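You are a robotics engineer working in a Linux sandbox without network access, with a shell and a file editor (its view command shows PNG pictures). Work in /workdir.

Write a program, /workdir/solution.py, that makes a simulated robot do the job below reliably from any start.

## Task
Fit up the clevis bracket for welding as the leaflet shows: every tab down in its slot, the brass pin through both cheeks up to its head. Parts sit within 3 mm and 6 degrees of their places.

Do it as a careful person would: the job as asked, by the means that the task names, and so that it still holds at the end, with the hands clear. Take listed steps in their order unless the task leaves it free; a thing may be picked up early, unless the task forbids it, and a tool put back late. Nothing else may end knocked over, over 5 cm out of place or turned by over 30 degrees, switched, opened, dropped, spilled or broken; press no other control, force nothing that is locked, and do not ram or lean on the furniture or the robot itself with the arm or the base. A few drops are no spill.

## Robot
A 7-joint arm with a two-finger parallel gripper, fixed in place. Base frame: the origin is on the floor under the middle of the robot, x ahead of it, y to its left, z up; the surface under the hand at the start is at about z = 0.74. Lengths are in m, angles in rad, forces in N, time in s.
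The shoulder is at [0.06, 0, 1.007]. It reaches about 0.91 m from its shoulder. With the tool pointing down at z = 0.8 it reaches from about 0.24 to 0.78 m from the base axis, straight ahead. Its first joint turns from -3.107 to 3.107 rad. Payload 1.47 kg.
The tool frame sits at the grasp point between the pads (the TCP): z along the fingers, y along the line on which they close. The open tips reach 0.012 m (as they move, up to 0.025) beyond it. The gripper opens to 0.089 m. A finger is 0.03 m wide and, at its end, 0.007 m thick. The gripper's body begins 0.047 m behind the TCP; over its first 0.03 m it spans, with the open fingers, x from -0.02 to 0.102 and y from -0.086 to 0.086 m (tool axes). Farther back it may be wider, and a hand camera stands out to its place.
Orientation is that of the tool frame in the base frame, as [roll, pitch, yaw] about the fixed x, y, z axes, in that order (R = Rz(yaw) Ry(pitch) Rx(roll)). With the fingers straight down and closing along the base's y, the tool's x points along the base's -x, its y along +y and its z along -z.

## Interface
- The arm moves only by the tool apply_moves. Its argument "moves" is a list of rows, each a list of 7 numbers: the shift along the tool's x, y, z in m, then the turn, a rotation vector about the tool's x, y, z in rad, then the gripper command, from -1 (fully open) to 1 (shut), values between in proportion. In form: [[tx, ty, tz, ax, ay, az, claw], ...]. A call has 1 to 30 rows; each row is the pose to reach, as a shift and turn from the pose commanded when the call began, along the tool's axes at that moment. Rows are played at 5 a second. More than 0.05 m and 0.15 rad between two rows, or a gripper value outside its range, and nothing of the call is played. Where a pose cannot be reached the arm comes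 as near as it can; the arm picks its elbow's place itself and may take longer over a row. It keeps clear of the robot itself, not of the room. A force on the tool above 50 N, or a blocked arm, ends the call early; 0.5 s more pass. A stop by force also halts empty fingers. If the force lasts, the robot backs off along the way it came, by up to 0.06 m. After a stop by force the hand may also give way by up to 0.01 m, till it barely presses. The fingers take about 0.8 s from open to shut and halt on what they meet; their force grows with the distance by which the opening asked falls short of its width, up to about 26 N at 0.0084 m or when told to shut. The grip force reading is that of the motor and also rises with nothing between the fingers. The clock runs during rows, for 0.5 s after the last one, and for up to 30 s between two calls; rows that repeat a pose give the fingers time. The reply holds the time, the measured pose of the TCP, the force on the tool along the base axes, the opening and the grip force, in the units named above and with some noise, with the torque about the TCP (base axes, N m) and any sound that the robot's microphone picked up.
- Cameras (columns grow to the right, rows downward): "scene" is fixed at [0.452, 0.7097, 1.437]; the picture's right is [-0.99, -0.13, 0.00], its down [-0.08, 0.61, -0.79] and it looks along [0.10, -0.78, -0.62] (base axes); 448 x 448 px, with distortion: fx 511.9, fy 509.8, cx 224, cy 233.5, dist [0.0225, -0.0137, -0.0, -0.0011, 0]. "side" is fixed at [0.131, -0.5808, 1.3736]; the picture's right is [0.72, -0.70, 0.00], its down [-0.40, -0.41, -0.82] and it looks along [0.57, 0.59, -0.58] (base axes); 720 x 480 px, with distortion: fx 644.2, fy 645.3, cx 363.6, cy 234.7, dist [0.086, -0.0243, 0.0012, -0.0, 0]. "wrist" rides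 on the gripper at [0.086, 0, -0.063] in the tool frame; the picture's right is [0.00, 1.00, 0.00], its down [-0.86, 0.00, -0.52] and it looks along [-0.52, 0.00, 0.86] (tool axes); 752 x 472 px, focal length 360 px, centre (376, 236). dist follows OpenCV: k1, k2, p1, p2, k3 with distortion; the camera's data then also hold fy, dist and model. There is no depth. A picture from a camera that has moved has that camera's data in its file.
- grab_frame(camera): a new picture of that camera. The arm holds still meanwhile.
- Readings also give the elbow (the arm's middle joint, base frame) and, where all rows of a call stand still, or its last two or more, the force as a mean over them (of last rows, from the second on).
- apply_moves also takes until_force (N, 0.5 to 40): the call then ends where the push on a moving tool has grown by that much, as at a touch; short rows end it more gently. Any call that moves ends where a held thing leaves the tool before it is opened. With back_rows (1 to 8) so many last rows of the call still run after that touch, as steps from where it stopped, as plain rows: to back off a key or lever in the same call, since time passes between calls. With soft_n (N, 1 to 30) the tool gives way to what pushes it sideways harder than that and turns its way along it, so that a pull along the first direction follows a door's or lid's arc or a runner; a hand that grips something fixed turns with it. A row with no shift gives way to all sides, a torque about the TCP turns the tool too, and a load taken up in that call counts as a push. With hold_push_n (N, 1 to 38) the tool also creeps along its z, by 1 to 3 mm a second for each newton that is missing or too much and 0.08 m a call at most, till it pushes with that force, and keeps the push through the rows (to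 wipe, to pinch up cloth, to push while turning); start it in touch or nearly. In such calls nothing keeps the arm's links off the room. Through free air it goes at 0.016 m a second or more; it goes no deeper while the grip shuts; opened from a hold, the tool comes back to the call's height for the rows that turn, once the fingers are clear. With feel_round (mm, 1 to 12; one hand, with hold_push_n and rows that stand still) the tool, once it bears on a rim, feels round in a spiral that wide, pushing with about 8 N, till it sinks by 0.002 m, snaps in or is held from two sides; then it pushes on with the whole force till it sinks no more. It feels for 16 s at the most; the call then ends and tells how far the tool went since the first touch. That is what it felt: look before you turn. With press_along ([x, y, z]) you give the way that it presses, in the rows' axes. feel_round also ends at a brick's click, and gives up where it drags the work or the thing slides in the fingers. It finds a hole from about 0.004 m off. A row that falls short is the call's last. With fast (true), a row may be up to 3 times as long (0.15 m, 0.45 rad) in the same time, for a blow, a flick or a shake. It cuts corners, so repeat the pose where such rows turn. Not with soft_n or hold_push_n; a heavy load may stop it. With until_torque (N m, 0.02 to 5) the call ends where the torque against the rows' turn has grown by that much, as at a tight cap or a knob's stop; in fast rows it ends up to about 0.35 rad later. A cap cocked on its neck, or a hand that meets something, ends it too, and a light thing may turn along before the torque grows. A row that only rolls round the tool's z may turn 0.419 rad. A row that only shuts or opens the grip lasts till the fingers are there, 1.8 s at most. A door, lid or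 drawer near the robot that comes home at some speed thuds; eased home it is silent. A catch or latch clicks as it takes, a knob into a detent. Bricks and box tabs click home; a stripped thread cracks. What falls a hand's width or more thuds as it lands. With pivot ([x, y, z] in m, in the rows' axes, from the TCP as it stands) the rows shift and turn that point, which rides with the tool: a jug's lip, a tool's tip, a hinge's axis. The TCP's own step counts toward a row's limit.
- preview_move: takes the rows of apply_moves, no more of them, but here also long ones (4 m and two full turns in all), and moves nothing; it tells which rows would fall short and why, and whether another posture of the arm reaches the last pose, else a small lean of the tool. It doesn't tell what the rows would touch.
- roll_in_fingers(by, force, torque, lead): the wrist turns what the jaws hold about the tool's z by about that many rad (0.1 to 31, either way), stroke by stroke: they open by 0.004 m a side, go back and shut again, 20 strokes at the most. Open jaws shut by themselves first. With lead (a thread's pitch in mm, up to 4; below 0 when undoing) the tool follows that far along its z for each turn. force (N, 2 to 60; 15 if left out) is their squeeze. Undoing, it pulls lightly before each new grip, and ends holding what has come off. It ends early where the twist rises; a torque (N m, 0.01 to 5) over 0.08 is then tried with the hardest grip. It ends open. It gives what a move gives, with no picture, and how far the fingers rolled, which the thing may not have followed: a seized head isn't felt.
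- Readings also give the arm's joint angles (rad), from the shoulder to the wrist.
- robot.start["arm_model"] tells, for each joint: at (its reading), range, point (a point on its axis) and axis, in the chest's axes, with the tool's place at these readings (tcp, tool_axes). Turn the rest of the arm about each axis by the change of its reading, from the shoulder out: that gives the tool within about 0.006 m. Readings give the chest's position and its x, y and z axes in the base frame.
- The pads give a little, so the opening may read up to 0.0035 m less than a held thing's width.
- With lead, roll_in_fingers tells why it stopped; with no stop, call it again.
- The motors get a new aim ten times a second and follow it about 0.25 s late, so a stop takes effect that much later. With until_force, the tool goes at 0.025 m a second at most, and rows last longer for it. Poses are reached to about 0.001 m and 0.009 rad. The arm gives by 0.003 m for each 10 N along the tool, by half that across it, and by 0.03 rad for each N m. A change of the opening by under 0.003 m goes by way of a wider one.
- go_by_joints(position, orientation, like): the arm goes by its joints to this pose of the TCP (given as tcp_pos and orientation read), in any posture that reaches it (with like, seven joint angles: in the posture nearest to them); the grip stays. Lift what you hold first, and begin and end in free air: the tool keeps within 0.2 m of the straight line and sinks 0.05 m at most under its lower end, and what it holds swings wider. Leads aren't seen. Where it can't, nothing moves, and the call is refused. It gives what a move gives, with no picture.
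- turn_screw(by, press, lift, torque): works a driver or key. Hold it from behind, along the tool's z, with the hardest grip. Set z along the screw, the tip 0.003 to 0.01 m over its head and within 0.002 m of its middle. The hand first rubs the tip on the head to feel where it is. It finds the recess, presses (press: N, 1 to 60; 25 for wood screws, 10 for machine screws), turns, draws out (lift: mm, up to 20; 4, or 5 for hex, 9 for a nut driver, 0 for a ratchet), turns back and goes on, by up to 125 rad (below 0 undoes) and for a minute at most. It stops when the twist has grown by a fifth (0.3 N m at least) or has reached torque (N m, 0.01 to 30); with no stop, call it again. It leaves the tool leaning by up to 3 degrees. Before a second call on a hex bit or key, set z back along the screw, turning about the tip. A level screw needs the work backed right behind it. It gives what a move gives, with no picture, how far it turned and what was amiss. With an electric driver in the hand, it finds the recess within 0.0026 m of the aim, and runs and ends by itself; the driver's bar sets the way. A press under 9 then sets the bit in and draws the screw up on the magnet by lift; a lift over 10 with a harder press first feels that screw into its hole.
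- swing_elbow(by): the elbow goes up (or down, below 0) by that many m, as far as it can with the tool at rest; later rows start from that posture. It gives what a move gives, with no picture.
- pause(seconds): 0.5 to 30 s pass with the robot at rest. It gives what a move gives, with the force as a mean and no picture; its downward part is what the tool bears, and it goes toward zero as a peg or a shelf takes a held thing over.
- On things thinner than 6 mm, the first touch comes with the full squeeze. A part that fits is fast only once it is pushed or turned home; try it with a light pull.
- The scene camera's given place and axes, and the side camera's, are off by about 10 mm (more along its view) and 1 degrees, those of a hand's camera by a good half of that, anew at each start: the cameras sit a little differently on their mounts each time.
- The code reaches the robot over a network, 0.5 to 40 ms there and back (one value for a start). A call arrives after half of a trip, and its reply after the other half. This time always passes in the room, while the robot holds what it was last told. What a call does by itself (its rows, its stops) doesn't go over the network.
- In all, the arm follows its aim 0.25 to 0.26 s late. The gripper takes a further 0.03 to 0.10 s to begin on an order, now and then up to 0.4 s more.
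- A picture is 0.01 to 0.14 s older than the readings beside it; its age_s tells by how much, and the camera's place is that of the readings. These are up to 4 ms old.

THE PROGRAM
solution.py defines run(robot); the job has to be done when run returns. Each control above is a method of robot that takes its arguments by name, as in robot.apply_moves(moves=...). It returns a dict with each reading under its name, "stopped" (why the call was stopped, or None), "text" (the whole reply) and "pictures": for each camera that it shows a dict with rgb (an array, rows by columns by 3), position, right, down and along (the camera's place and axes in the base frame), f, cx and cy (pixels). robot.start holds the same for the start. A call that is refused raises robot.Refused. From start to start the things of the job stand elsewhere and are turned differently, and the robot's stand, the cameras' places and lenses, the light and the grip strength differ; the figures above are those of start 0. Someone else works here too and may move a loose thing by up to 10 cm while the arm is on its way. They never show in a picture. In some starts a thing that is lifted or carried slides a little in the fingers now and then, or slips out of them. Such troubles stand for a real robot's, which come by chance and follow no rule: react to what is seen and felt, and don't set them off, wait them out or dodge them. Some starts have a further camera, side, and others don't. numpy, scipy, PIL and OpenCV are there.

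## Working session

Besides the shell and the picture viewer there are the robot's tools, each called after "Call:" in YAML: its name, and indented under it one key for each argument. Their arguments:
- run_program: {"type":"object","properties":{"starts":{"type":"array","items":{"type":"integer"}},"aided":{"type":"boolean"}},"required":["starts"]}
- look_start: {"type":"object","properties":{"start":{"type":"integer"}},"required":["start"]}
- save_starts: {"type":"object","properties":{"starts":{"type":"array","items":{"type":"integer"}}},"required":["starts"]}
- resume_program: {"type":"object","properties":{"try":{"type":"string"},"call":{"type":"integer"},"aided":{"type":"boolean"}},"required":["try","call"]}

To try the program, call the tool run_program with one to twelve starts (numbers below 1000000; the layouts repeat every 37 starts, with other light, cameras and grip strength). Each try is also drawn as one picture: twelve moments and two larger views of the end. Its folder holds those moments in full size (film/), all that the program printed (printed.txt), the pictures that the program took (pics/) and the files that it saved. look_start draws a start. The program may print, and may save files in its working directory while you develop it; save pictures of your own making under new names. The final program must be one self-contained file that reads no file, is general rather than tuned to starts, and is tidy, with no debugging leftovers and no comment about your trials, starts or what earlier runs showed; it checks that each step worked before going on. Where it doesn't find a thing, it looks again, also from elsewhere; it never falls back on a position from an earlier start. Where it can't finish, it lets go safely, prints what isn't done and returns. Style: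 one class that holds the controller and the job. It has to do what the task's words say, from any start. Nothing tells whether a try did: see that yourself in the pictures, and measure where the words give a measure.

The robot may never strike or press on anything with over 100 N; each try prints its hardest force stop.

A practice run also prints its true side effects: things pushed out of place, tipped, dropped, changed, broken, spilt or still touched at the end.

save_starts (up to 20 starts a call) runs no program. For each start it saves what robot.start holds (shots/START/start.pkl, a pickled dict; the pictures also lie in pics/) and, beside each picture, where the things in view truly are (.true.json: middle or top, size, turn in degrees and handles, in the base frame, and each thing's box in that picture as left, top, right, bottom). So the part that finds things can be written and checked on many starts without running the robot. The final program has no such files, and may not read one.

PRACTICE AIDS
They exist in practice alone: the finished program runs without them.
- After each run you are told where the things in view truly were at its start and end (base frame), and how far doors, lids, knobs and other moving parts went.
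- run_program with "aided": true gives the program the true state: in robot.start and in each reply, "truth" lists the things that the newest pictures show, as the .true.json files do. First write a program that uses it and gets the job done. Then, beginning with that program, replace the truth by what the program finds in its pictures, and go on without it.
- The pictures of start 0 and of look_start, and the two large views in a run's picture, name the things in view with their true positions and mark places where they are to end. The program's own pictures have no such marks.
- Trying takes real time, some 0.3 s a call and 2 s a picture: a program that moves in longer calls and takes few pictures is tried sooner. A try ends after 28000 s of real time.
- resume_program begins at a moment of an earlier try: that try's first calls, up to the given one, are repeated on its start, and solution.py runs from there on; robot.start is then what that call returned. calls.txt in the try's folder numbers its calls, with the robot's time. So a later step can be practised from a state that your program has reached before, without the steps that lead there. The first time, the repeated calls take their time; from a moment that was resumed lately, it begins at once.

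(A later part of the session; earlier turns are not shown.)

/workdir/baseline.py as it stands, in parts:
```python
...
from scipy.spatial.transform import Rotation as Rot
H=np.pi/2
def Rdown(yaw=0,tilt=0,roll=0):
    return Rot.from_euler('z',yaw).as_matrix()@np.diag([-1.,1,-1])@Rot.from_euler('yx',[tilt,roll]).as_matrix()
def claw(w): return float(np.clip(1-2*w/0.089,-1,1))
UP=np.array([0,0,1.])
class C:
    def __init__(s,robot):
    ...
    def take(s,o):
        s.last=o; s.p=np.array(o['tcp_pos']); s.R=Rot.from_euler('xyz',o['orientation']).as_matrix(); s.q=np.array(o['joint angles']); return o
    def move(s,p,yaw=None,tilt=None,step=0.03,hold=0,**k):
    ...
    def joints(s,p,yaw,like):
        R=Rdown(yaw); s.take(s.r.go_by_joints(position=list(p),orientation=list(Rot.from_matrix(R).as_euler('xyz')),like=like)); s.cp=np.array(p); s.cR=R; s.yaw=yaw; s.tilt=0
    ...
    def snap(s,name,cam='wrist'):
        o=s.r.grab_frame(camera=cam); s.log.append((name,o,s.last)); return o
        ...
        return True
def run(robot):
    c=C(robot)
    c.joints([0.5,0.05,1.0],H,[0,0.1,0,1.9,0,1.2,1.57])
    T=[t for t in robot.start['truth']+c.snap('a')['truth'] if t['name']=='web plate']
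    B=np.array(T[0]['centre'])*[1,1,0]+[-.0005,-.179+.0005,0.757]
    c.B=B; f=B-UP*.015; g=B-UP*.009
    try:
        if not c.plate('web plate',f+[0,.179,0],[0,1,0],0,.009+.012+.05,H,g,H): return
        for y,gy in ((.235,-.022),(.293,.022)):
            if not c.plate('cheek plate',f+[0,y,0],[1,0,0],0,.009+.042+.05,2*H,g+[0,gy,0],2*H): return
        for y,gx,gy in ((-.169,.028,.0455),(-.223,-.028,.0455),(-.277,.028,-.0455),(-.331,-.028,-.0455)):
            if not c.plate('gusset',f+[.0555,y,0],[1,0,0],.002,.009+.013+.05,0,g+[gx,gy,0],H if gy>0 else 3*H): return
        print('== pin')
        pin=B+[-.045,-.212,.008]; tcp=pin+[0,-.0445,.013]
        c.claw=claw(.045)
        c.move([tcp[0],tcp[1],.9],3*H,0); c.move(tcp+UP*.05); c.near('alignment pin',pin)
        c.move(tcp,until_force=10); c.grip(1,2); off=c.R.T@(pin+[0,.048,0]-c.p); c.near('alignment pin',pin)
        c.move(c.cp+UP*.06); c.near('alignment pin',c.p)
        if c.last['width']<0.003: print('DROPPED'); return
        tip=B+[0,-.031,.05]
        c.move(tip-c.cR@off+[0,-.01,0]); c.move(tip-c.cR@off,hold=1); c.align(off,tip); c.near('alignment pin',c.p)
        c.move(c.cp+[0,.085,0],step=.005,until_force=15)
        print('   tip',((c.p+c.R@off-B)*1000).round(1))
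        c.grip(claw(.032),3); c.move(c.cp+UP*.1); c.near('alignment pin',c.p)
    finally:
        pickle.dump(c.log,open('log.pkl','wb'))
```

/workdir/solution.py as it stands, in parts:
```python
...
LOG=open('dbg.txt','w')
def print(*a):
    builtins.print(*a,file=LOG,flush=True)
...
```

Call:
run_program:
  starts: [4,5,6,7,8,11,12,14,39,50]
  aided: true

```text
start 4: the program ran to its end; ended at 219 s after 170 calls; force stops 0; side effects: none; picture: runs/010_start4/film.png
truly, at the start (base frame, m): cheek plate middle [0.575, 0.293, 0.785], turned -90.0 degrees; cheek plate middle [0.575, 0.235, 0.785], turned -90.0 degrees; web plate middle [0.575, 0.179, 0.763], turned -90.0 degrees; gusset middle [0.629, -0.169, 0.765], turned 0.0 degrees; gusset middle [0.629, -0.223, 0.765], turned 0.0 degrees; gusset middle [0.629, -0.277, 0.765], turned 0.0 degrees; gusset middle [0.629, -0.331, 0.765], turned 0.0 degrees; alignment pin middle [0.53, -0.212, 0.766], turned -91.0 degrees; slotted base plate middle [0.575, 0.0, 0.753], turned -90.0 degrees; leaflet middle [0.852, 0.08, 0.873], turned -103.0 degrees
truly, at the end (base frame, m): cheek plate middle [0.575, 0.022, 0.791], turned -90.0 degrees; cheek plate middle [0.575, -0.022, 0.791], turned -90.0 degrees; web plate middle [0.575, 0.0, 0.769], turned -90.0 degrees; gusset middle [0.603, 0.045, 0.771], turned 90.0 degrees; gusset middle [0.547, 0.045, 0.771], turned 90.0 degrees; gusset middle [0.605, -0.071, 0.779], turned -121.0 degrees; gusset middle [0.547, -0.045, 0.771], turned -90.0 degrees; alignment pin middle [0.575, 0.002, 0.807], turned 179.0 degrees; slotted base plate middle [0.575, 0.0, 0.753], turned -90.0 degrees; leaflet middle [0.852, 0.08, 0.873], turned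 -103.0 degrees
DROPPED gusset 160.8

start 5: the program crashed; ended at 127 s after 108 calls; force stops 0; side effects: none; picture: runs/010_start5/film.png
truly, at the start (base frame, m): cheek plate middle [0.675, 0.343, 0.785], turned -90.0 degrees; cheek plate middle [0.675, 0.285, 0.785], turned -90.0 degrees; web plate middle [0.675, 0.229, 0.763], turned -90.0 degrees; gusset middle [0.729, -0.119, 0.765], turned 0.0 degrees; gusset middle [0.729, -0.173, 0.765], turned 0.0 degrees; gusset middle [0.729, -0.227, 0.765], turned 0.0 degrees; gusset middle [0.729, -0.281, 0.765], turned 0.0 degrees; alignment pin middle [0.63, -0.162, 0.766], turned -91.0 degrees; slotted base plate middle [0.675, 0.05, 0.753], turned -90.0 degrees
truly, at the end (base frame, m): cheek plate middle [0.675, 0.072, 0.791], turned -90.0 degrees; cheek plate middle [0.675, 0.028, 0.791], turned -90.0 degrees; web plate middle [0.675, 0.05, 0.769], turned -90.0 degrees; gusset middle [0.703, 0.095, 0.771], turned 90.0 degrees; gusset middle [0.706, -0.171, 0.773], turned 0.0 degrees; gusset middle [0.729, -0.227, 0.765], turned 0.0 degrees; gusset middle [0.729, -0.281, 0.765], turned 0.0 degrees; alignment pin middle [0.63, -0.162, 0.766], turned -91.0 degrees; leaflet middle [0.932, -0.067, 0.873], turned -77.0 degrees; slotted base plate middle [0.675, 0.05, 0.753], turned -90.0 degrees
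DROPPED gusset 127.0
Traceback (most recent call last):
  File "solution.py", line 99, in run
    if not c.plate('gusset',f+[.0555,y,0],[1,0,0],.002,.009+.013+.05,0,g+[gx,gy,0],H if gy>0 else 3*H): return
           ~~~~~~~^^^^^^^^^^^^^^^^^^^^^^^^^^^^^^^^^^^^^^^^^^^^^^^^^^^^^^^^^^^^^^^^^^^^^^^^^^^^^^^^^^^^
  File "solution.py", line 63, in plate
    s.move([tcp[0]-.05,tcp[1],0.9],yaw0,tilt); s.move(tcp+UP*.045)
    ~~~~~~^^^^^^^^^^^^^^^^^^^^^^^^^^^^^^^^^^^
  File "solution.py", line 27, in move
    s.take(s.r.apply_moves(moves=rows,**k))
           ~~~~~~~~~~~~~~~^^^^^^^^^^^^^^^^
Refused: row 1 steps farther than a row can; nothing moved

start 6: the program ran to its end; ended at 233 s after 170 calls; force stops 0; side effects: none; picture: runs/010_start6/film.png
truly, at the start (base frame, m): cheek plate middle [0.625, 0.393, 0.785], turned -90.0 degrees; cheek plate middle [0.625, 0.335, 0.785], turned -90.0 degrees; web plate middle [0.625, 0.279, 0.763], turned -90.0 degrees; gusset middle [0.679, -0.069, 0.765], turned 0.0 degrees; gusset middle [0.679, -0.123, 0.765], turned 0.0 degrees; gusset middle [0.679, -0.177, 0.765], turned 0.0 degrees; gusset middle [0.679, -0.231, 0.765], turned 0.0 degrees; alignment pin middle [0.58, -0.112, 0.766], turned -91.0 degrees
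truly, at the end (base frame, m): cheek plate middle [0.625, 0.122, 0.791], turned -90.0 degrees; cheek plate middle [0.625, 0.078, 0.791], turned -90.0 degrees; web plate middle [0.605, 0.278, 0.772], turned -90.0 degrees; gusset middle [0.652, 0.145, 0.771], turned 90.0 degrees; gusset middle [0.597, 0.145, 0.771], turned 90.0 degrees; gusset middle [0.653, 0.055, 0.771], turned -90.0 degrees; gusset middle [0.597, 0.055, 0.771], turned -90.0 degrees; alignment pin middle [0.625, 0.102, 0.807], turned -28.0 degrees; slotted base plate middle [0.625, 0.1, 0.753], turned -90.0 degrees; leaflet middle [0.898, -0.003, 0.873], turned -97.0 degrees
DROPPED web plate 12.9

start 7: the program ran to its end; ended at 226 s after 175 calls; force stops 0; side effects: none; picture: runs/010_start7/film.png
truly, at the start (base frame, m): cheek plate middle [0.625, 0.393, 0.785], turned -90.0 degrees; cheek plate middle [0.625, 0.335, 0.785], turned -90.0 degrees; web plate middle [0.625, 0.279, 0.763], turned -90.0 degrees; gusset middle [0.679, -0.069, 0.765], turned 0.0 degrees; gusset middle [0.679, -0.123, 0.765], turned 0.0 degrees; gusset middle [0.679, -0.177, 0.765], turned 0.0 degrees; gusset middle [0.679, -0.231, 0.765], turned 0.0 degrees; alignment pin middle [0.58, -0.112, 0.766], turned -91.0 degrees; slotted base plate middle [0.625, 0.1, 0.753], turned -90.0 degrees
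truly, at the end (base frame, m): cheek plate middle [0.625, 0.122, 0.791], turned -90.0 degrees; cheek plate middle [0.625, 0.078, 0.791], turned -90.0 degrees; web plate middle [0.625, 0.1, 0.769], turned -90.0 degrees; gusset middle [0.653, 0.145, 0.771], turned 90.0 degrees; gusset middle [0.597, 0.145, 0.771], turned 90.0 degrees; gusset middle [0.653, 0.056, 0.771], turned -90.0 degrees; gusset middle [0.597, 0.056, 0.771], turned -90.0 degrees; alignment pin middle [0.625, 0.102, 0.807], turned -180.0 degrees; slotted base plate middle [0.625, 0.1, 0.753], turned -90.0 degrees; leaflet middle [0.86, 0.071, 0.873], turned -98.0 degrees

start 8: the program ran to its end; ended at 248 s after 175 calls; force stops 0; side effects: none; picture: runs/010_start8/film.png
truly, at the start (base frame, m): cheek plate middle [0.625, 0.343, 0.785], turned -90.0 degrees; cheek plate middle [0.625, 0.285, 0.785], turned -90.0 degrees; web plate middle [0.625, 0.229, 0.763], turned -90.0 degrees; gusset middle [0.679, -0.119, 0.765], turned 0.0 degrees; gusset middle [0.679, -0.173, 0.765], turned 0.0 degrees; gusset middle [0.679, -0.227, 0.765], turned 0.0 degrees; gusset middle [0.679, -0.281, 0.765], turned 0.0 degrees; alignment pin middle [0.58, -0.162, 0.766], turned -91.0 degrees
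truly, at the end (base frame, m): cheek plate middle [0.625, 0.072, 0.791], turned -90.0 degrees; cheek plate middle [0.625, 0.027, 0.791], turned -90.0 degrees; web plate middle [0.625, 0.05, 0.769], turned -90.0 degrees; gusset middle [0.653, 0.094, 0.771], turned 90.0 degrees; gusset middle [0.596, 0.094, 0.771], turned 90.0 degrees; gusset middle [0.652, 0.005, 0.771], turned -90.0 degrees; gusset middle [0.596, 0.004, 0.771], turned -90.0 degrees; alignment pin middle [0.625, 0.05, 0.807], turned -105.0 degrees; slotted base plate middle [0.625, 0.049, 0.753], turned -90.0 degrees; leaflet middle [0.938, -0.019, 0.873], turned -101.0 degrees

start 11: the program ran to its end; ended at 237 s after 186 calls; force stops 0; side effects: none; picture: runs/010_start11/film.png
truly, at the start (base frame, m): cheek plate middle [0.575, 0.293, 0.785], turned -90.0 degrees; cheek plate middle [0.575, 0.235, 0.785], turned -90.0 degrees; web plate middle [0.575, 0.179, 0.763], turned -90.0 degrees; gusset middle [0.629, -0.169, 0.765], turned 0.0 degrees; gusset middle [0.629, -0.223, 0.765], turned 0.0 degrees; gusset middle [0.629, -0.277, 0.765], turned 0.0 degrees; gusset middle [0.629, -0.331, 0.765], turned 0.0 degrees; alignment pin middle [0.53, -0.212, 0.766], turned -91.0 degrees; slotted base plate middle [0.575, 0.0, 0.753], turned -90.0 degrees
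truly, at the end (base frame, m): cheek plate middle [0.575, 0.022, 0.791], turned -90.0 degrees; cheek plate middle [0.574, -0.022, 0.791], turned -90.0 degrees; web plate middle [0.575, 0.0, 0.769], turned -90.0 degrees; gusset middle [0.603, 0.045, 0.771], turned 90.0 degrees; gusset middle [0.546, 0.045, 0.771], turned 90.0 degrees; gusset middle [0.602, -0.044, 0.771], turned -90.0 degrees; gusset middle [0.546, -0.044, 0.771], turned -90.0 degrees; alignment pin middle [0.574, -0.001, 0.807], turned 180.0 degrees; slotted base plate middle [0.575, 0.0, 0.753], turned -90.0 degrees; leaflet middle [0.81, -0.012, 0.873], turned -76.0 degrees

start 12: the program ran to its end; ended at 227 s after 180 calls; force stops 0; side effects: none; picture: runs/010_start12/film.png
truly, at the start (base frame, m): cheek plate middle [0.625, 0.293, 0.785], turned -90.0 degrees; cheek plate middle [0.625, 0.235, 0.785], turned -90.0 degrees; web plate middle [0.625, 0.179, 0.763], turned -90.0 degrees; gusset middle [0.679, -0.169, 0.765], turned 0.0 degrees; gusset middle [0.679, -0.223, 0.765], turned 0.0 degrees; gusset middle [0.679, -0.277, 0.765], turned 0.0 degrees; gusset middle [0.679, -0.331, 0.765], turned 0.0 degrees; alignment pin middle [0.58, -0.212, 0.766], turned -91.0 degrees; slotted base plate middle [0.625, 0.0, 0.753], turned -90.0 degrees
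truly, at the end (base frame, m): cheek plate middle [0.625, 0.022, 0.791], turned -90.0 degrees; cheek plate middle [0.625, -0.022, 0.791], turned -90.0 degrees; web plate middle [0.625, 0.0, 0.769], turned -90.0 degrees; gusset middle [0.653, 0.045, 0.771], turned 90.0 degrees; gusset middle [0.597, 0.045, 0.771], turned 90.0 degrees; gusset middle [0.653, -0.045, 0.771], turned -90.0 degrees; gusset middle [0.597, -0.045, 0.771], turned -90.0 degrees; alignment pin middle [0.625, 0.002, 0.807], turned -76.0 degrees; slotted base plate middle [0.625, 0.0, 0.753], turned -90.0 degrees; leaflet middle [0.91, 0.039, 0.873], turned -90.0 degrees

start 14: the program ran to its end; ended at 230 s after 179 calls; force stops 0; side effects: none; picture: runs/010_start14/film.png
truly, at the start (base frame, m): cheek plate middle [0.575, 0.343, 0.785], turned -90.0 degrees; cheek plate middle [0.575, 0.285, 0.785], turned -90.0 degrees; web plate middle [0.575, 0.229, 0.763], turned -90.0 degrees; gusset middle [0.629, -0.119, 0.765], turned 0.0 degrees; gusset middle [0.629, -0.173, 0.765], turned 0.0 degrees; gusset middle [0.629, -0.227, 0.765], turned 0.0 degrees; gusset middle [0.629, -0.281, 0.765], turned 0.0 degrees; alignment pin middle [0.53, -0.162, 0.766], turned -91.0 degrees; slotted base plate middle [0.575, 0.05, 0.753], turned -90.0 degrees
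truly, at the end (base frame, m): cheek plate middle [0.575, 0.072, 0.791], turned -90.0 degrees; cheek plate middle [0.575, 0.028, 0.791], turned -90.0 degrees; web plate middle [0.575, 0.05, 0.769], turned -90.0 degrees; gusset middle [0.603, 0.095, 0.771], turned 90.0 degrees; gusset middle [0.547, 0.095, 0.771], turned 90.0 degrees; gusset middle [0.603, 0.005, 0.771], turned -90.0 degrees; gusset middle [0.547, 0.005, 0.771], turned -90.0 degrees; alignment pin middle [0.575, 0.052, 0.807], turned -107.0 degrees; slotted base plate middle [0.575, 0.05, 0.753], turned -90.0 degrees; leaflet middle [0.871, 0.112, 0.873], turned -99.0 degrees

start 39: the program ran to its end; ended at 252 s after 168 calls; force stops 0; side effects: none; picture: runs/010_start39/film.png
truly, at the start (base frame, m): cheek plate middle [0.625, 0.343, 0.785], turned -90.0 degrees; cheek plate middle [0.625, 0.285, 0.785], turned -90.0 degrees; web plate middle [0.625, 0.229, 0.763], turned -90.0 degrees; gusset middle [0.679, -0.119, 0.765], turned 0.0 degrees; gusset middle [0.679, -0.173, 0.765], turned 0.0 degrees; gusset middle [0.679, -0.227, 0.765], turned 0.0 degrees; gusset middle [0.679, -0.281, 0.765], turned 0.0 degrees; alignment pin middle [0.58, -0.162, 0.766], turned -91.0 degrees; slotted base plate middle [0.625, 0.05, 0.753], turned -90.0 degrees
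truly, at the end (base frame, m): cheek plate middle [0.626, 0.068, 0.791], turned -90.0 degrees; cheek plate middle [0.625, 0.284, 0.785], turned -90.0 degrees; web plate middle [0.625, 0.048, 0.77], turned -90.0 degrees; gusset middle [0.654, 0.094, 0.771], turned 90.0 degrees; gusset middle [0.597, 0.094, 0.771], turned 90.0 degrees; gusset middle [0.654, 0.01, 0.774], turned -90.0 degrees; gusset middle [0.598, 0.005, 0.771], turned -90.0 degrees; alignment pin middle [0.626, 0.05, 0.805], turned 114.0 degrees; slotted base plate middle [0.626, 0.049, 0.753], turned -90.0 degrees; leaflet middle [0.884, 0.003, 0.873], turned -92.0 degrees
DROPPED cheek plate 42.9

start 50: the program ran to its end; ended at 232 s after 177 calls; force stops 0; side effects: none; picture: runs/010_start50/film.png
truly, at the start (base frame, m): cheek plate middle [0.675, 0.393, 0.785], turned -90.0 degrees; cheek plate middle [0.675, 0.335, 0.785], turned -90.0 degrees; web plate middle [0.675, 0.279, 0.763], turned -90.0 degrees; gusset middle [0.729, -0.069, 0.765], turned 0.0 degrees; gusset middle [0.729, -0.123, 0.765], turned 0.0 degrees; gusset middle [0.729, -0.177, 0.765], turned 0.0 degrees; gusset middle [0.729, -0.231, 0.765], turned 0.0 degrees; alignment pin middle [0.63, -0.112, 0.766], turned -91.0 degrees; slotted base plate middle [0.675, 0.1, 0.753], turned -90.0 degrees
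truly, at the end (base frame, m): cheek plate middle [0.675, 0.122, 0.791], turned -90.0 degrees; cheek plate middle [0.675, 0.078, 0.791], turned -90.0 degrees; web plate middle [0.675, 0.1, 0.769], turned -90.0 degrees; gusset middle [0.704, 0.145, 0.771], turned 90.0 degrees; gusset middle [0.648, 0.145, 0.771], turned 90.0 degrees; gusset middle [0.703, 0.056, 0.771], turned -90.0 degrees; gusset middle [0.647, 0.056, 0.771], turned -90.0 degrees; alignment pin middle [0.675, 0.102, 0.807], turned -170.0 degrees; slotted base plate middle [0.675, 0.1, 0.753], turned -90.0 degrees; leaflet middle [0.933, 0.158, 0.873], turned -107.0 degrees
```

```bash
cd /workdir; for s in 4 5 6 39; do echo "#### $s"; grep -B5 -A2 DROPPED runs/010_start$s/dbg.txt | cut -c1-170; done; echo; cat > slips.py <<'E'
import re,glob,sys
for f in sorted(glob.glob('runs/010_*/dbg.txt')+glob.glob('runs/009_*/printed.txt')):
    out=[]
    for blk in open(f).read().split('== ')[1:]:
        T=re.findall(r'truth .*\] (\S+) (\S+) in tool \[(.*)\]',blk)
        v=[[float(x) for x in t[2].split()]+[int(t[1])] for t in T]
        n=4 if blk[0]!='p' else 3
        if len(v)>n and 'DROPPED' not in blk:
            d=[round(a-b,1) for a,b in zip(v[n],v[1])]
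            if max(map(abs,d[:3]))>1.6 or abs(d[3])>2: out.append((blk[0],d))
        if 'after feel' in blk: out.append(blk[0]+'feel')
    print(f[5:16],out)
E
python3 slips.py
```

```text
#### 4
152 mv [ 0.612  -0.2765  0.912 ] e [ 0.  -0.2 -0.6] [1. 5. 4.]  [0.6, 0.2, 0.5] [-0.13 -0.46  1.44  2.52] 0.0062
   truth gusset [0.608, -0.277, 0.887] 0.0 0 in tool [ 3.9 -0.3 24.4]
156 mv [ 0.6072 -0.162   0.912 ] e [0.1 0.7 0.1] [-2. -1.  0.]  [0.3, 0.2, -0.8] [-0.22 -0.07  1.7   0.48] 0.0062
161 mv [ 0.6024 -0.0475  0.912 ] e [ 0.9 -1.8  0.1] [ -2.  -6. -49.] stopped in row 20: the held thing left the tool; the command [-0.9, -0.8, -0.3] [-0.34  0.28  1.82 -1
   truth gusset [0.605, -0.071, 0.779] -121.0 0 in tool [-21.3   2.  133.2]
DROPPED
   truth gusset [0.605, -0.071, 0.779] -121.0 0 in tool [-21.3   2.  133.2]
== gusset tilt 0.0
#### 5
126 mv [ 0.712  -0.1725  0.912 ] e [ 0.2  0.5 -1.4] [2. 2. 4.]  [0.3, 0.3, -0.3] [-0.12 -0.26  1.02  2.79] 0.0043
      ['heard: thud']
   truth gusset [0.706, -0.171, 0.774] 0.0 0 in tool [  5.9   0.8 136.6]
127 mv [0.6466 0.098  0.912 ] e [ 5.890e+01 -2.373e+02 -2.000e-01] [    7.     2. -1384.] stopped in row 3: the held thing left the tool; the commande [0.2, 1.7, 0.6] [-0
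   truth gusset [0.706, -0.171, 0.773] 0.0 0 in tool [  5.9 -32.  138.6]
DROPPED
   truth gusset [0.706, -0.171, 0.773] 0.0 0 in tool [  5.9 -32.  138.6]
== gusset tilt 0.0
#### 6
12 mv [0.6045 0.2795 0.911 ] e [ 0.2 -0.1  1.2] [-4.  2.  2.]  [0.2, -0.2, 0.6] [0.33 0.19 1.48 2.11] 0.0
      ['heard: thud']
   truth web plate [0.605, 0.278, 0.773] -90.0 1 in tool [  0.8  -0.5 139.2]
13 mv [0.6251 0.0997 0.911 ] e [-16.2 147.2   1.1] [-7. -2. -0.] stopped in row 3: the held thing left the tool; the commande [0.7, -1.5, -0.4] [0.29 0.17 1.53 2.06] 0.0
   truth web plate [0.605, 0.278, 0.772] -90.0 0 in tool [-32.1   4.1 139.9]
DROPPED
   truth web plate [0.605, 0.278, 0.772] -90.0 0 in tool [-32.1   4.1 139.9]
== cheek plate tilt 0.0
#### 39
39 mv [0.6245 0.2855 0.833 ] e [ 0.3 -0.6  0. ] [-2.  2. -2.]  [0.3, 0.1, -3.0] [0.2  0.36 1.44 0.62] 0.008
40 mv [0.6045 0.2855 0.941 ] e [ 0.3 -0.6 -0.5] [-2.  0. -2.] stopped in row 4: the held thing left the tool; the commande [-0.2, 0.6, -0.6] [0.2  0.39 1.41 0.61] 0.0
   truth cheek plate [0.625, 0.284, 0.785] -90.0 0 in tool [ 20.2   0.6 155.5]
43 mv [0.6247 0.028  0.9405] e [-1.4  0.3  0.6] [ 1.  2. -0.]  [-0.1, -0.2, -1.0] [-0.18  0.27  1.68  0.12] 0.0
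   truth cheek plate [0.625, 0.284, 0.785] -90.0 0 in tool [   2.  -255.6  156.2]
DROPPED
   truth cheek plate [0.625, 0.284, 0.785] -90.0 0 in tool [   2.  -255.6  156.2]
== cheek plate tilt 0.0

009_start1/ [('c', [-0.3, -0.6, 7.9, 0]), 'cfeel', ('g', [-0.3, -0.2, 3.4, 1]), 'gfeel', 'gfeel', 'gfeel']
009_start10 []
009_start13 []
009_start2/ [('c', [-0.1, 1.0, 5.9, 0]), 'cfeel']
009_start3/ []
009_start9/ []
010_start11 ['cfeel', 'cfeel']
010_start12 []
010_start14 []
010_start39 [('g', [-0.3, 0.0, 4.6, 1]), 'gfeel', ('g', [-1.3, -0.7, 12.8, 7]), 'gfeel', 'gfeel']
010_start4/ ['cfeel']
010_start5/ []
010_start50 []
010_start6/ ['cfeel', 'cfeel']
010_start7/ []
010_start8/ ['gfeel']
```

```bash
cd /workdir; python3 - <<'E'
s=open('baseline.py').read()
s=s[:s.index('def run(robot)')]
s=s.replace("H=np.pi/2\n","H=np.pi/2\nimport builtins\nLOG=open('dbg.txt','w')\ndef print(*a):\n    builtins.print(*a,file=LOG,flush=True)\n")
open('base2.py','w').write(s)
s+='''
def run(robot):
    c=C(robot)
    c.joints([0.45,0.0,1.0],H,[0,0.1,0,1.9,0,1.2,1.57])
    for w in (0.089,0.084,0.075,0.06,0.045,0.03,0.015,0.004):
        c.claw=claw(w); c.move([0.44,0,0.775],hold=3)
        c.move([0.44,0,0.745],step=0.002,until_force=4); c.take(robot.pause(seconds=1))
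        builtins.print(w,c.last['width'],c.p[2],c.last['mean force'])
    for yaw in (H,2*H):
        for w in (0.089,0.036,0.008):
            c.claw=claw(w); c.move([0.47,0.3,1.05],yaw,hold=5); c.snap('g','scene'); c.snap('g')
    pickle.dump(c.log,open('log.pkl','wb'))
'''
open('solution.py','w').write(s)
E
```

```text
(no output)
```

Call:
run_program:
  starts: [0]

```text
start 0: the program ran to its end; ended at 68 s after 43 calls; force stops 0; side effects: none; picture: runs/011_start0/film.png
truly, at the start (base frame, m): cheek plate middle [0.575, 0.293, 0.785], turned -90.0 degrees; cheek plate middle [0.575, 0.235, 0.785], turned -90.0 degrees; web plate middle [0.575, 0.179, 0.763], turned -90.0 degrees; gusset middle [0.629, -0.169, 0.765], turned 0.0 degrees; gusset middle [0.629, -0.223, 0.765], turned 0.0 degrees; gusset middle [0.629, -0.277, 0.765], turned 0.0 degrees; gusset middle [0.629, -0.331, 0.765], turned 0.0 degrees; alignment pin middle [0.53, -0.212, 0.766], turned -91.0 degrees; slotted base plate middle [0.575, 0.0, 0.753], turned -90.0 degrees
truly, at the end (base frame, m): cheek plate middle [0.575, 0.293, 0.785], turned -90.0 degrees; cheek plate middle [0.575, 0.235, 0.785], turned -90.0 degrees; web plate middle [0.575, 0.179, 0.763], turned -90.0 degrees; gusset middle [0.629, -0.169, 0.765], turned 0.0 degrees; gusset middle [0.629, -0.223, 0.765], turned 0.0 degrees; gusset middle [0.629, -0.277, 0.765], turned 0.0 degrees; gusset middle [0.629, -0.331, 0.765], turned 0.0 degrees; alignment pin middle [0.53, -0.212, 0.766], turned -91.0 degrees; slotted base plate middle [0.575, 0.0, 0.753], turned -90.0 degrees
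0.089 0.089 0.7523 [-0.07, -0.13, 0.06]
0.084 0.0841 0.7543 [-0.18, -0.09, 0.55]
0.075 0.0747 0.7575 [-0.01, 0.06, 0.32]
0.06 0.0594 0.7613 [0.01, 0.08, 0.15]
0.045 0.045 0.7637 [0.11, 0.36, 0.53]
0.03 0.0298 0.7649 [0.08, 0.02, 0.21]
0.015 0.0148 0.7651 [0.12, -0.07, -0.01]
0.004 0.0038 0.765 [-0.08, 0.25, 0.25]
```

```bash
cd /workdir && ls && ls runs && cat baseline.py
```

```text
base2.py
baseline.py
cal0.npy
calib.py
kin.py
lib.py
lst.py
pics
runs
shots
slips.py
solution.py
start0
v
vis.py
003_start5
004_start0
005_start0
006_start0
007_start0
008_start0
009_start1
009_start10
009_start13
009_start2
009_start3
009_start9
010_start11
010_start12
010_start14
010_start39
010_start4
010_start5
010_start50
010_start6
010_start7
010_start8
011_start0
import numpy as np, pickle
from scipy.spatial.transform import Rotation as Rot
H=np.pi/2
def Rdown(yaw=0,tilt=0,roll=0):
    return Rot.from_euler('z',yaw).as_matrix()@np.diag([-1.,1,-1])@Rot.from_euler('yx',[tilt,roll]).as_matrix()
def claw(w): return float(np.clip(1-2*w/0.089,-1,1))
UP=np.array([0,0,1.])
class C:
    def __init__(s,robot):
        s.r=robot; s.take(robot.start); s.claw=-1; s.log=[]; s.cp=s.p; s.cR=s.R; s.yaw=0; s.tilt=0
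    def take(s,o):
        s.last=o; s.p=np.array(o['tcp_pos']); s.R=Rot.from_euler('xyz',o['orientation']).as_matrix(); s.q=np.array(o['joint angles']); return o
    def move(s,p,yaw=None,tilt=None,step=0.03,hold=0,**k):
        yaw=s.yaw if yaw is None else yaw; tilt=s.tilt if tilt is None else tilt; p=np.array(p,float)
        if abs(yaw-s.yaw)>2.5:
            s.move((s.cp+p)/2,(yaw+s.yaw)/2,(tilt+s.tilt)/2,step)
        n=int(max(1,np.ceil(np.linalg.norm(p-s.cp)/step),np.ceil(np.hypot(yaw-s.yaw,tilt-s.tilt)/0.12)))
        rows=[]
        for t in np.arange(1,n+1)/n:
            R=Rdown(s.yaw+t*(yaw-s.yaw),s.tilt+t*(tilt-s.tilt))
            rows.append([*(s.cR.T@(p-s.cp)*t),*Rot.from_matrix(s.cR.T@R).as_rotvec(),s.claw])
        rows+=rows[-1:]*hold
        s.take(s.r.apply_moves(moves=rows,**k))
        R=Rdown(yaw,tilt); e=s.p-p; w=Rot.from_matrix(s.R@R.T).as_rotvec()
        s.yaw,s.tilt=yaw,tilt
        if s.last['stopped'] or k.get('hold_push_n') or k.get('soft_n') or np.linalg.norm(e)>0.004: s.cp=s.p
        else: s.cp=p
        s.cR=R if np.linalg.norm(w)<0.02 and not k.get('hold_push_n') else s.R
        print(f"{s.last['time']:.0f} mv",np.round(p,4),'e',(e*1000).round(1),(w*1000).round(0),(s.last['stopped'] or '')[:60],s.last['force'],s.q[[0,2,3,6]].round(2),s.last['width'])
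        ex=[l for l in s.last['text'].split('\n') if l.split(':')[0] not in ('time','tcp_pos','orientation','force','torque','width','gripper_force','joint angles','elbow','chest position','chest axes','mean force',"joints allow a turn about the tool's z of") and not l.startswith('stopped')]
        if ex: print('     ',ex)
    def joints(s,p,yaw,like):
        R=Rdown(yaw); s.take(s.r.go_by_joints(position=list(p),orientation=list(Rot.from_matrix(R).as_euler('xyz')),like=like)); s.cp=np.array(p); s.cR=R; s.yaw=yaw; s.tilt=0
    def grip(s,claw,n=1):
        s.claw=claw; s.take(s.r.apply_moves(moves=[[0]*6+[claw]]*n)); print('grip',round(claw,2),s.last['width'],s.last['gripper_force'],s.last['force'],s.p)
    def snap(s,name,cam='wrist'):
        o=s.r.grab_frame(camera=cam); s.log.append((name,o,s.last)); return o
    def align(s,off,goal,n=3):
        for i in range(n):
            e=goal-(s.p+s.R@off)
            if np.linalg.norm(e[:2])<0.0004: break
            s.move(s.cp+[e[0],e[1],0],hold=1)
        print('   aligned',((goal-(s.p+s.R@off))*1000).round(2))
    def tilt_for(s,p,yaw):
        for t in np.arange(0,0.3,0.01):
            for sg in (1,-1):
                w=p-Rdown(yaw,sg*t)[:,2]*0.247-[0.06,0,1.007]
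                if np.hypot(np.hypot(*w[:2])-0.076,w[2])<0.638: return sg*t
    def near(s,name,p):
        T=[t for t in s.snap(name)['truth'] if t['name']==name]
        if not T: print('   NOT SEEN'); return None
        t=min(T,key=lambda t:np.linalg.norm(np.array(t['centre'])-p))
        print('   truth',name,t['centre'],t['yaw'],t['tilt'],'in tool',(s.R.T@(np.array(t['centre'])-s.p)*1000).round(1)); return t
    def plate(s,name,foot,u,gu,gz,yaw0,goal,yaw1):
        tcp=foot+np.array(u)*gu+UP*gz
        tilt=s.tilt_for(tcp+UP*.0,yaw0); print('==',name,'tilt',tilt)
        tcp=tcp-UP*0.05-Rdown(yaw0,tilt)[:,2]*0.025
        s.claw=claw(0.026)
        s.move([tcp[0]-.05,tcp[1],0.9],yaw0,tilt); s.move(tcp+UP*.045)
        s.near(name,foot)
        s.move(tcp,until_force=10)
        s.grip(1,2)
        off=s.R.T@(foot-s.p)
        s.near(name,foot)
        s.move(s.cp+UP*.015,until_force=20)
        s.move([s.cp[0]-.02,s.cp[1],max(0.86+gz,0.9)-.02])
        s.near(name,s.p)
        R=Rdown(yaw1,tilt); t=goal-R@off
        s.move([t[0],t[1],s.cp[2]],yaw1)
        s.near(name,s.p)
        if s.last['width']<0.003: print('DROPPED'); s.snap('x','scene'); s.snap('x','side'); return False
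        out=np.array([0,0 if name[0]=='w' else np.sign(goal[1]-s.B[1])*.004,0]); s.move(t+UP*.05+out); s.move(t+UP*.016+out,until_force=8); s.move(t+UP*.012,hold=1)
        s.align(off,goal+UP*.012)
        s.near(name,s.p)
        s.move(s.cp-UP*.015,until_force=10)
        d=(s.p+s.R@off-goal); print('   foot',(d*1000).round(2))
        if d[2]>0.001:
            s.move(s.cp,hold=3,hold_push_n=12,feel_round=4,press_along=list(s.R.T@-UP))
            d=(s.p+s.R@off-goal); print('   foot after feel',(d*1000).round(2))
        s.grip(claw(0.016),3)
        s.move(s.cp+UP*.05,until_force=10); t=s.near(name,goal)
        s.move([s.cp[0],s.cp[1],.9])
        return True
def run(robot):
    c=C(robot)
    c.joints([0.5,0.05,1.0],H,[0,0.1,0,1.9,0,1.2,1.57])
    T=[t for t in robot.start['truth']+c.snap('a')['truth'] if t['name']=='web plate']
    B=np.array(T[0]['centre'])*[1,1,0]+[-.0005,-.179+.0005,0.757]
    c.B=B; f=B-UP*.015; g=B-UP*.009
    try:
        if not c.plate('web plate',f+[0,.179,0],[0,1,0],0,.009+.012+.05,H,g,H): return
        for y,gy in ((.235,-.022),(.293,.022)):
            if not c.plate('cheek plate',f+[0,y,0],[1,0,0],0,.009+.042+.05,2*H,g+[0,gy,0],2*H): return
        for y,gx,gy in ((-.169,.028,.0455),(-.223,-.028,.0455),(-.277,.028,-.0455),(-.331,-.028,-.0455)):
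            if not c.plate('gusset',f+[.0555,y,0],[1,0,0],.002,.009+.013+.05,0,g+[gx,gy,0],H if gy>0 else 3*H): return
        print('== pin')
        pin=B+[-.045,-.212,.008]; tcp=pin+[0,-.0445,.013]
        c.claw=claw(.045)
        c.move([tcp[0],tcp[1],.9],3*H,0); c.move(tcp+UP*.05); c.near('alignment pin',pin)
        c.move(tcp,until_force=10); c.grip(1,2); off=c.R.T@(pin+[0,.048,0]-c.p); c.near('alignment pin',pin)
        c.move(c.cp+UP*.06); c.near('alignment pin',c.p)
        if c.last['width']<0.003: print('DROPPED'); return
        tip=B+[0,-.031,.05]
        c.move(tip-c.cR@off+[0,-.01,0]); c.move(tip-c.cR@off,hold=1); c.align(off,tip); c.near('alignment pin',c.p)
        c.move(c.cp+[0,.085,0],step=.005,until_force=15)
        print('   tip',((c.p+c.R@off-B)*1000).round(1))
        c.grip(claw(.032),3); c.move(c.cp+UP*.1); c.near('alignment pin',c.p)
    finally:
        pickle.dump(c.log,open('log.pkl','wb'))
```

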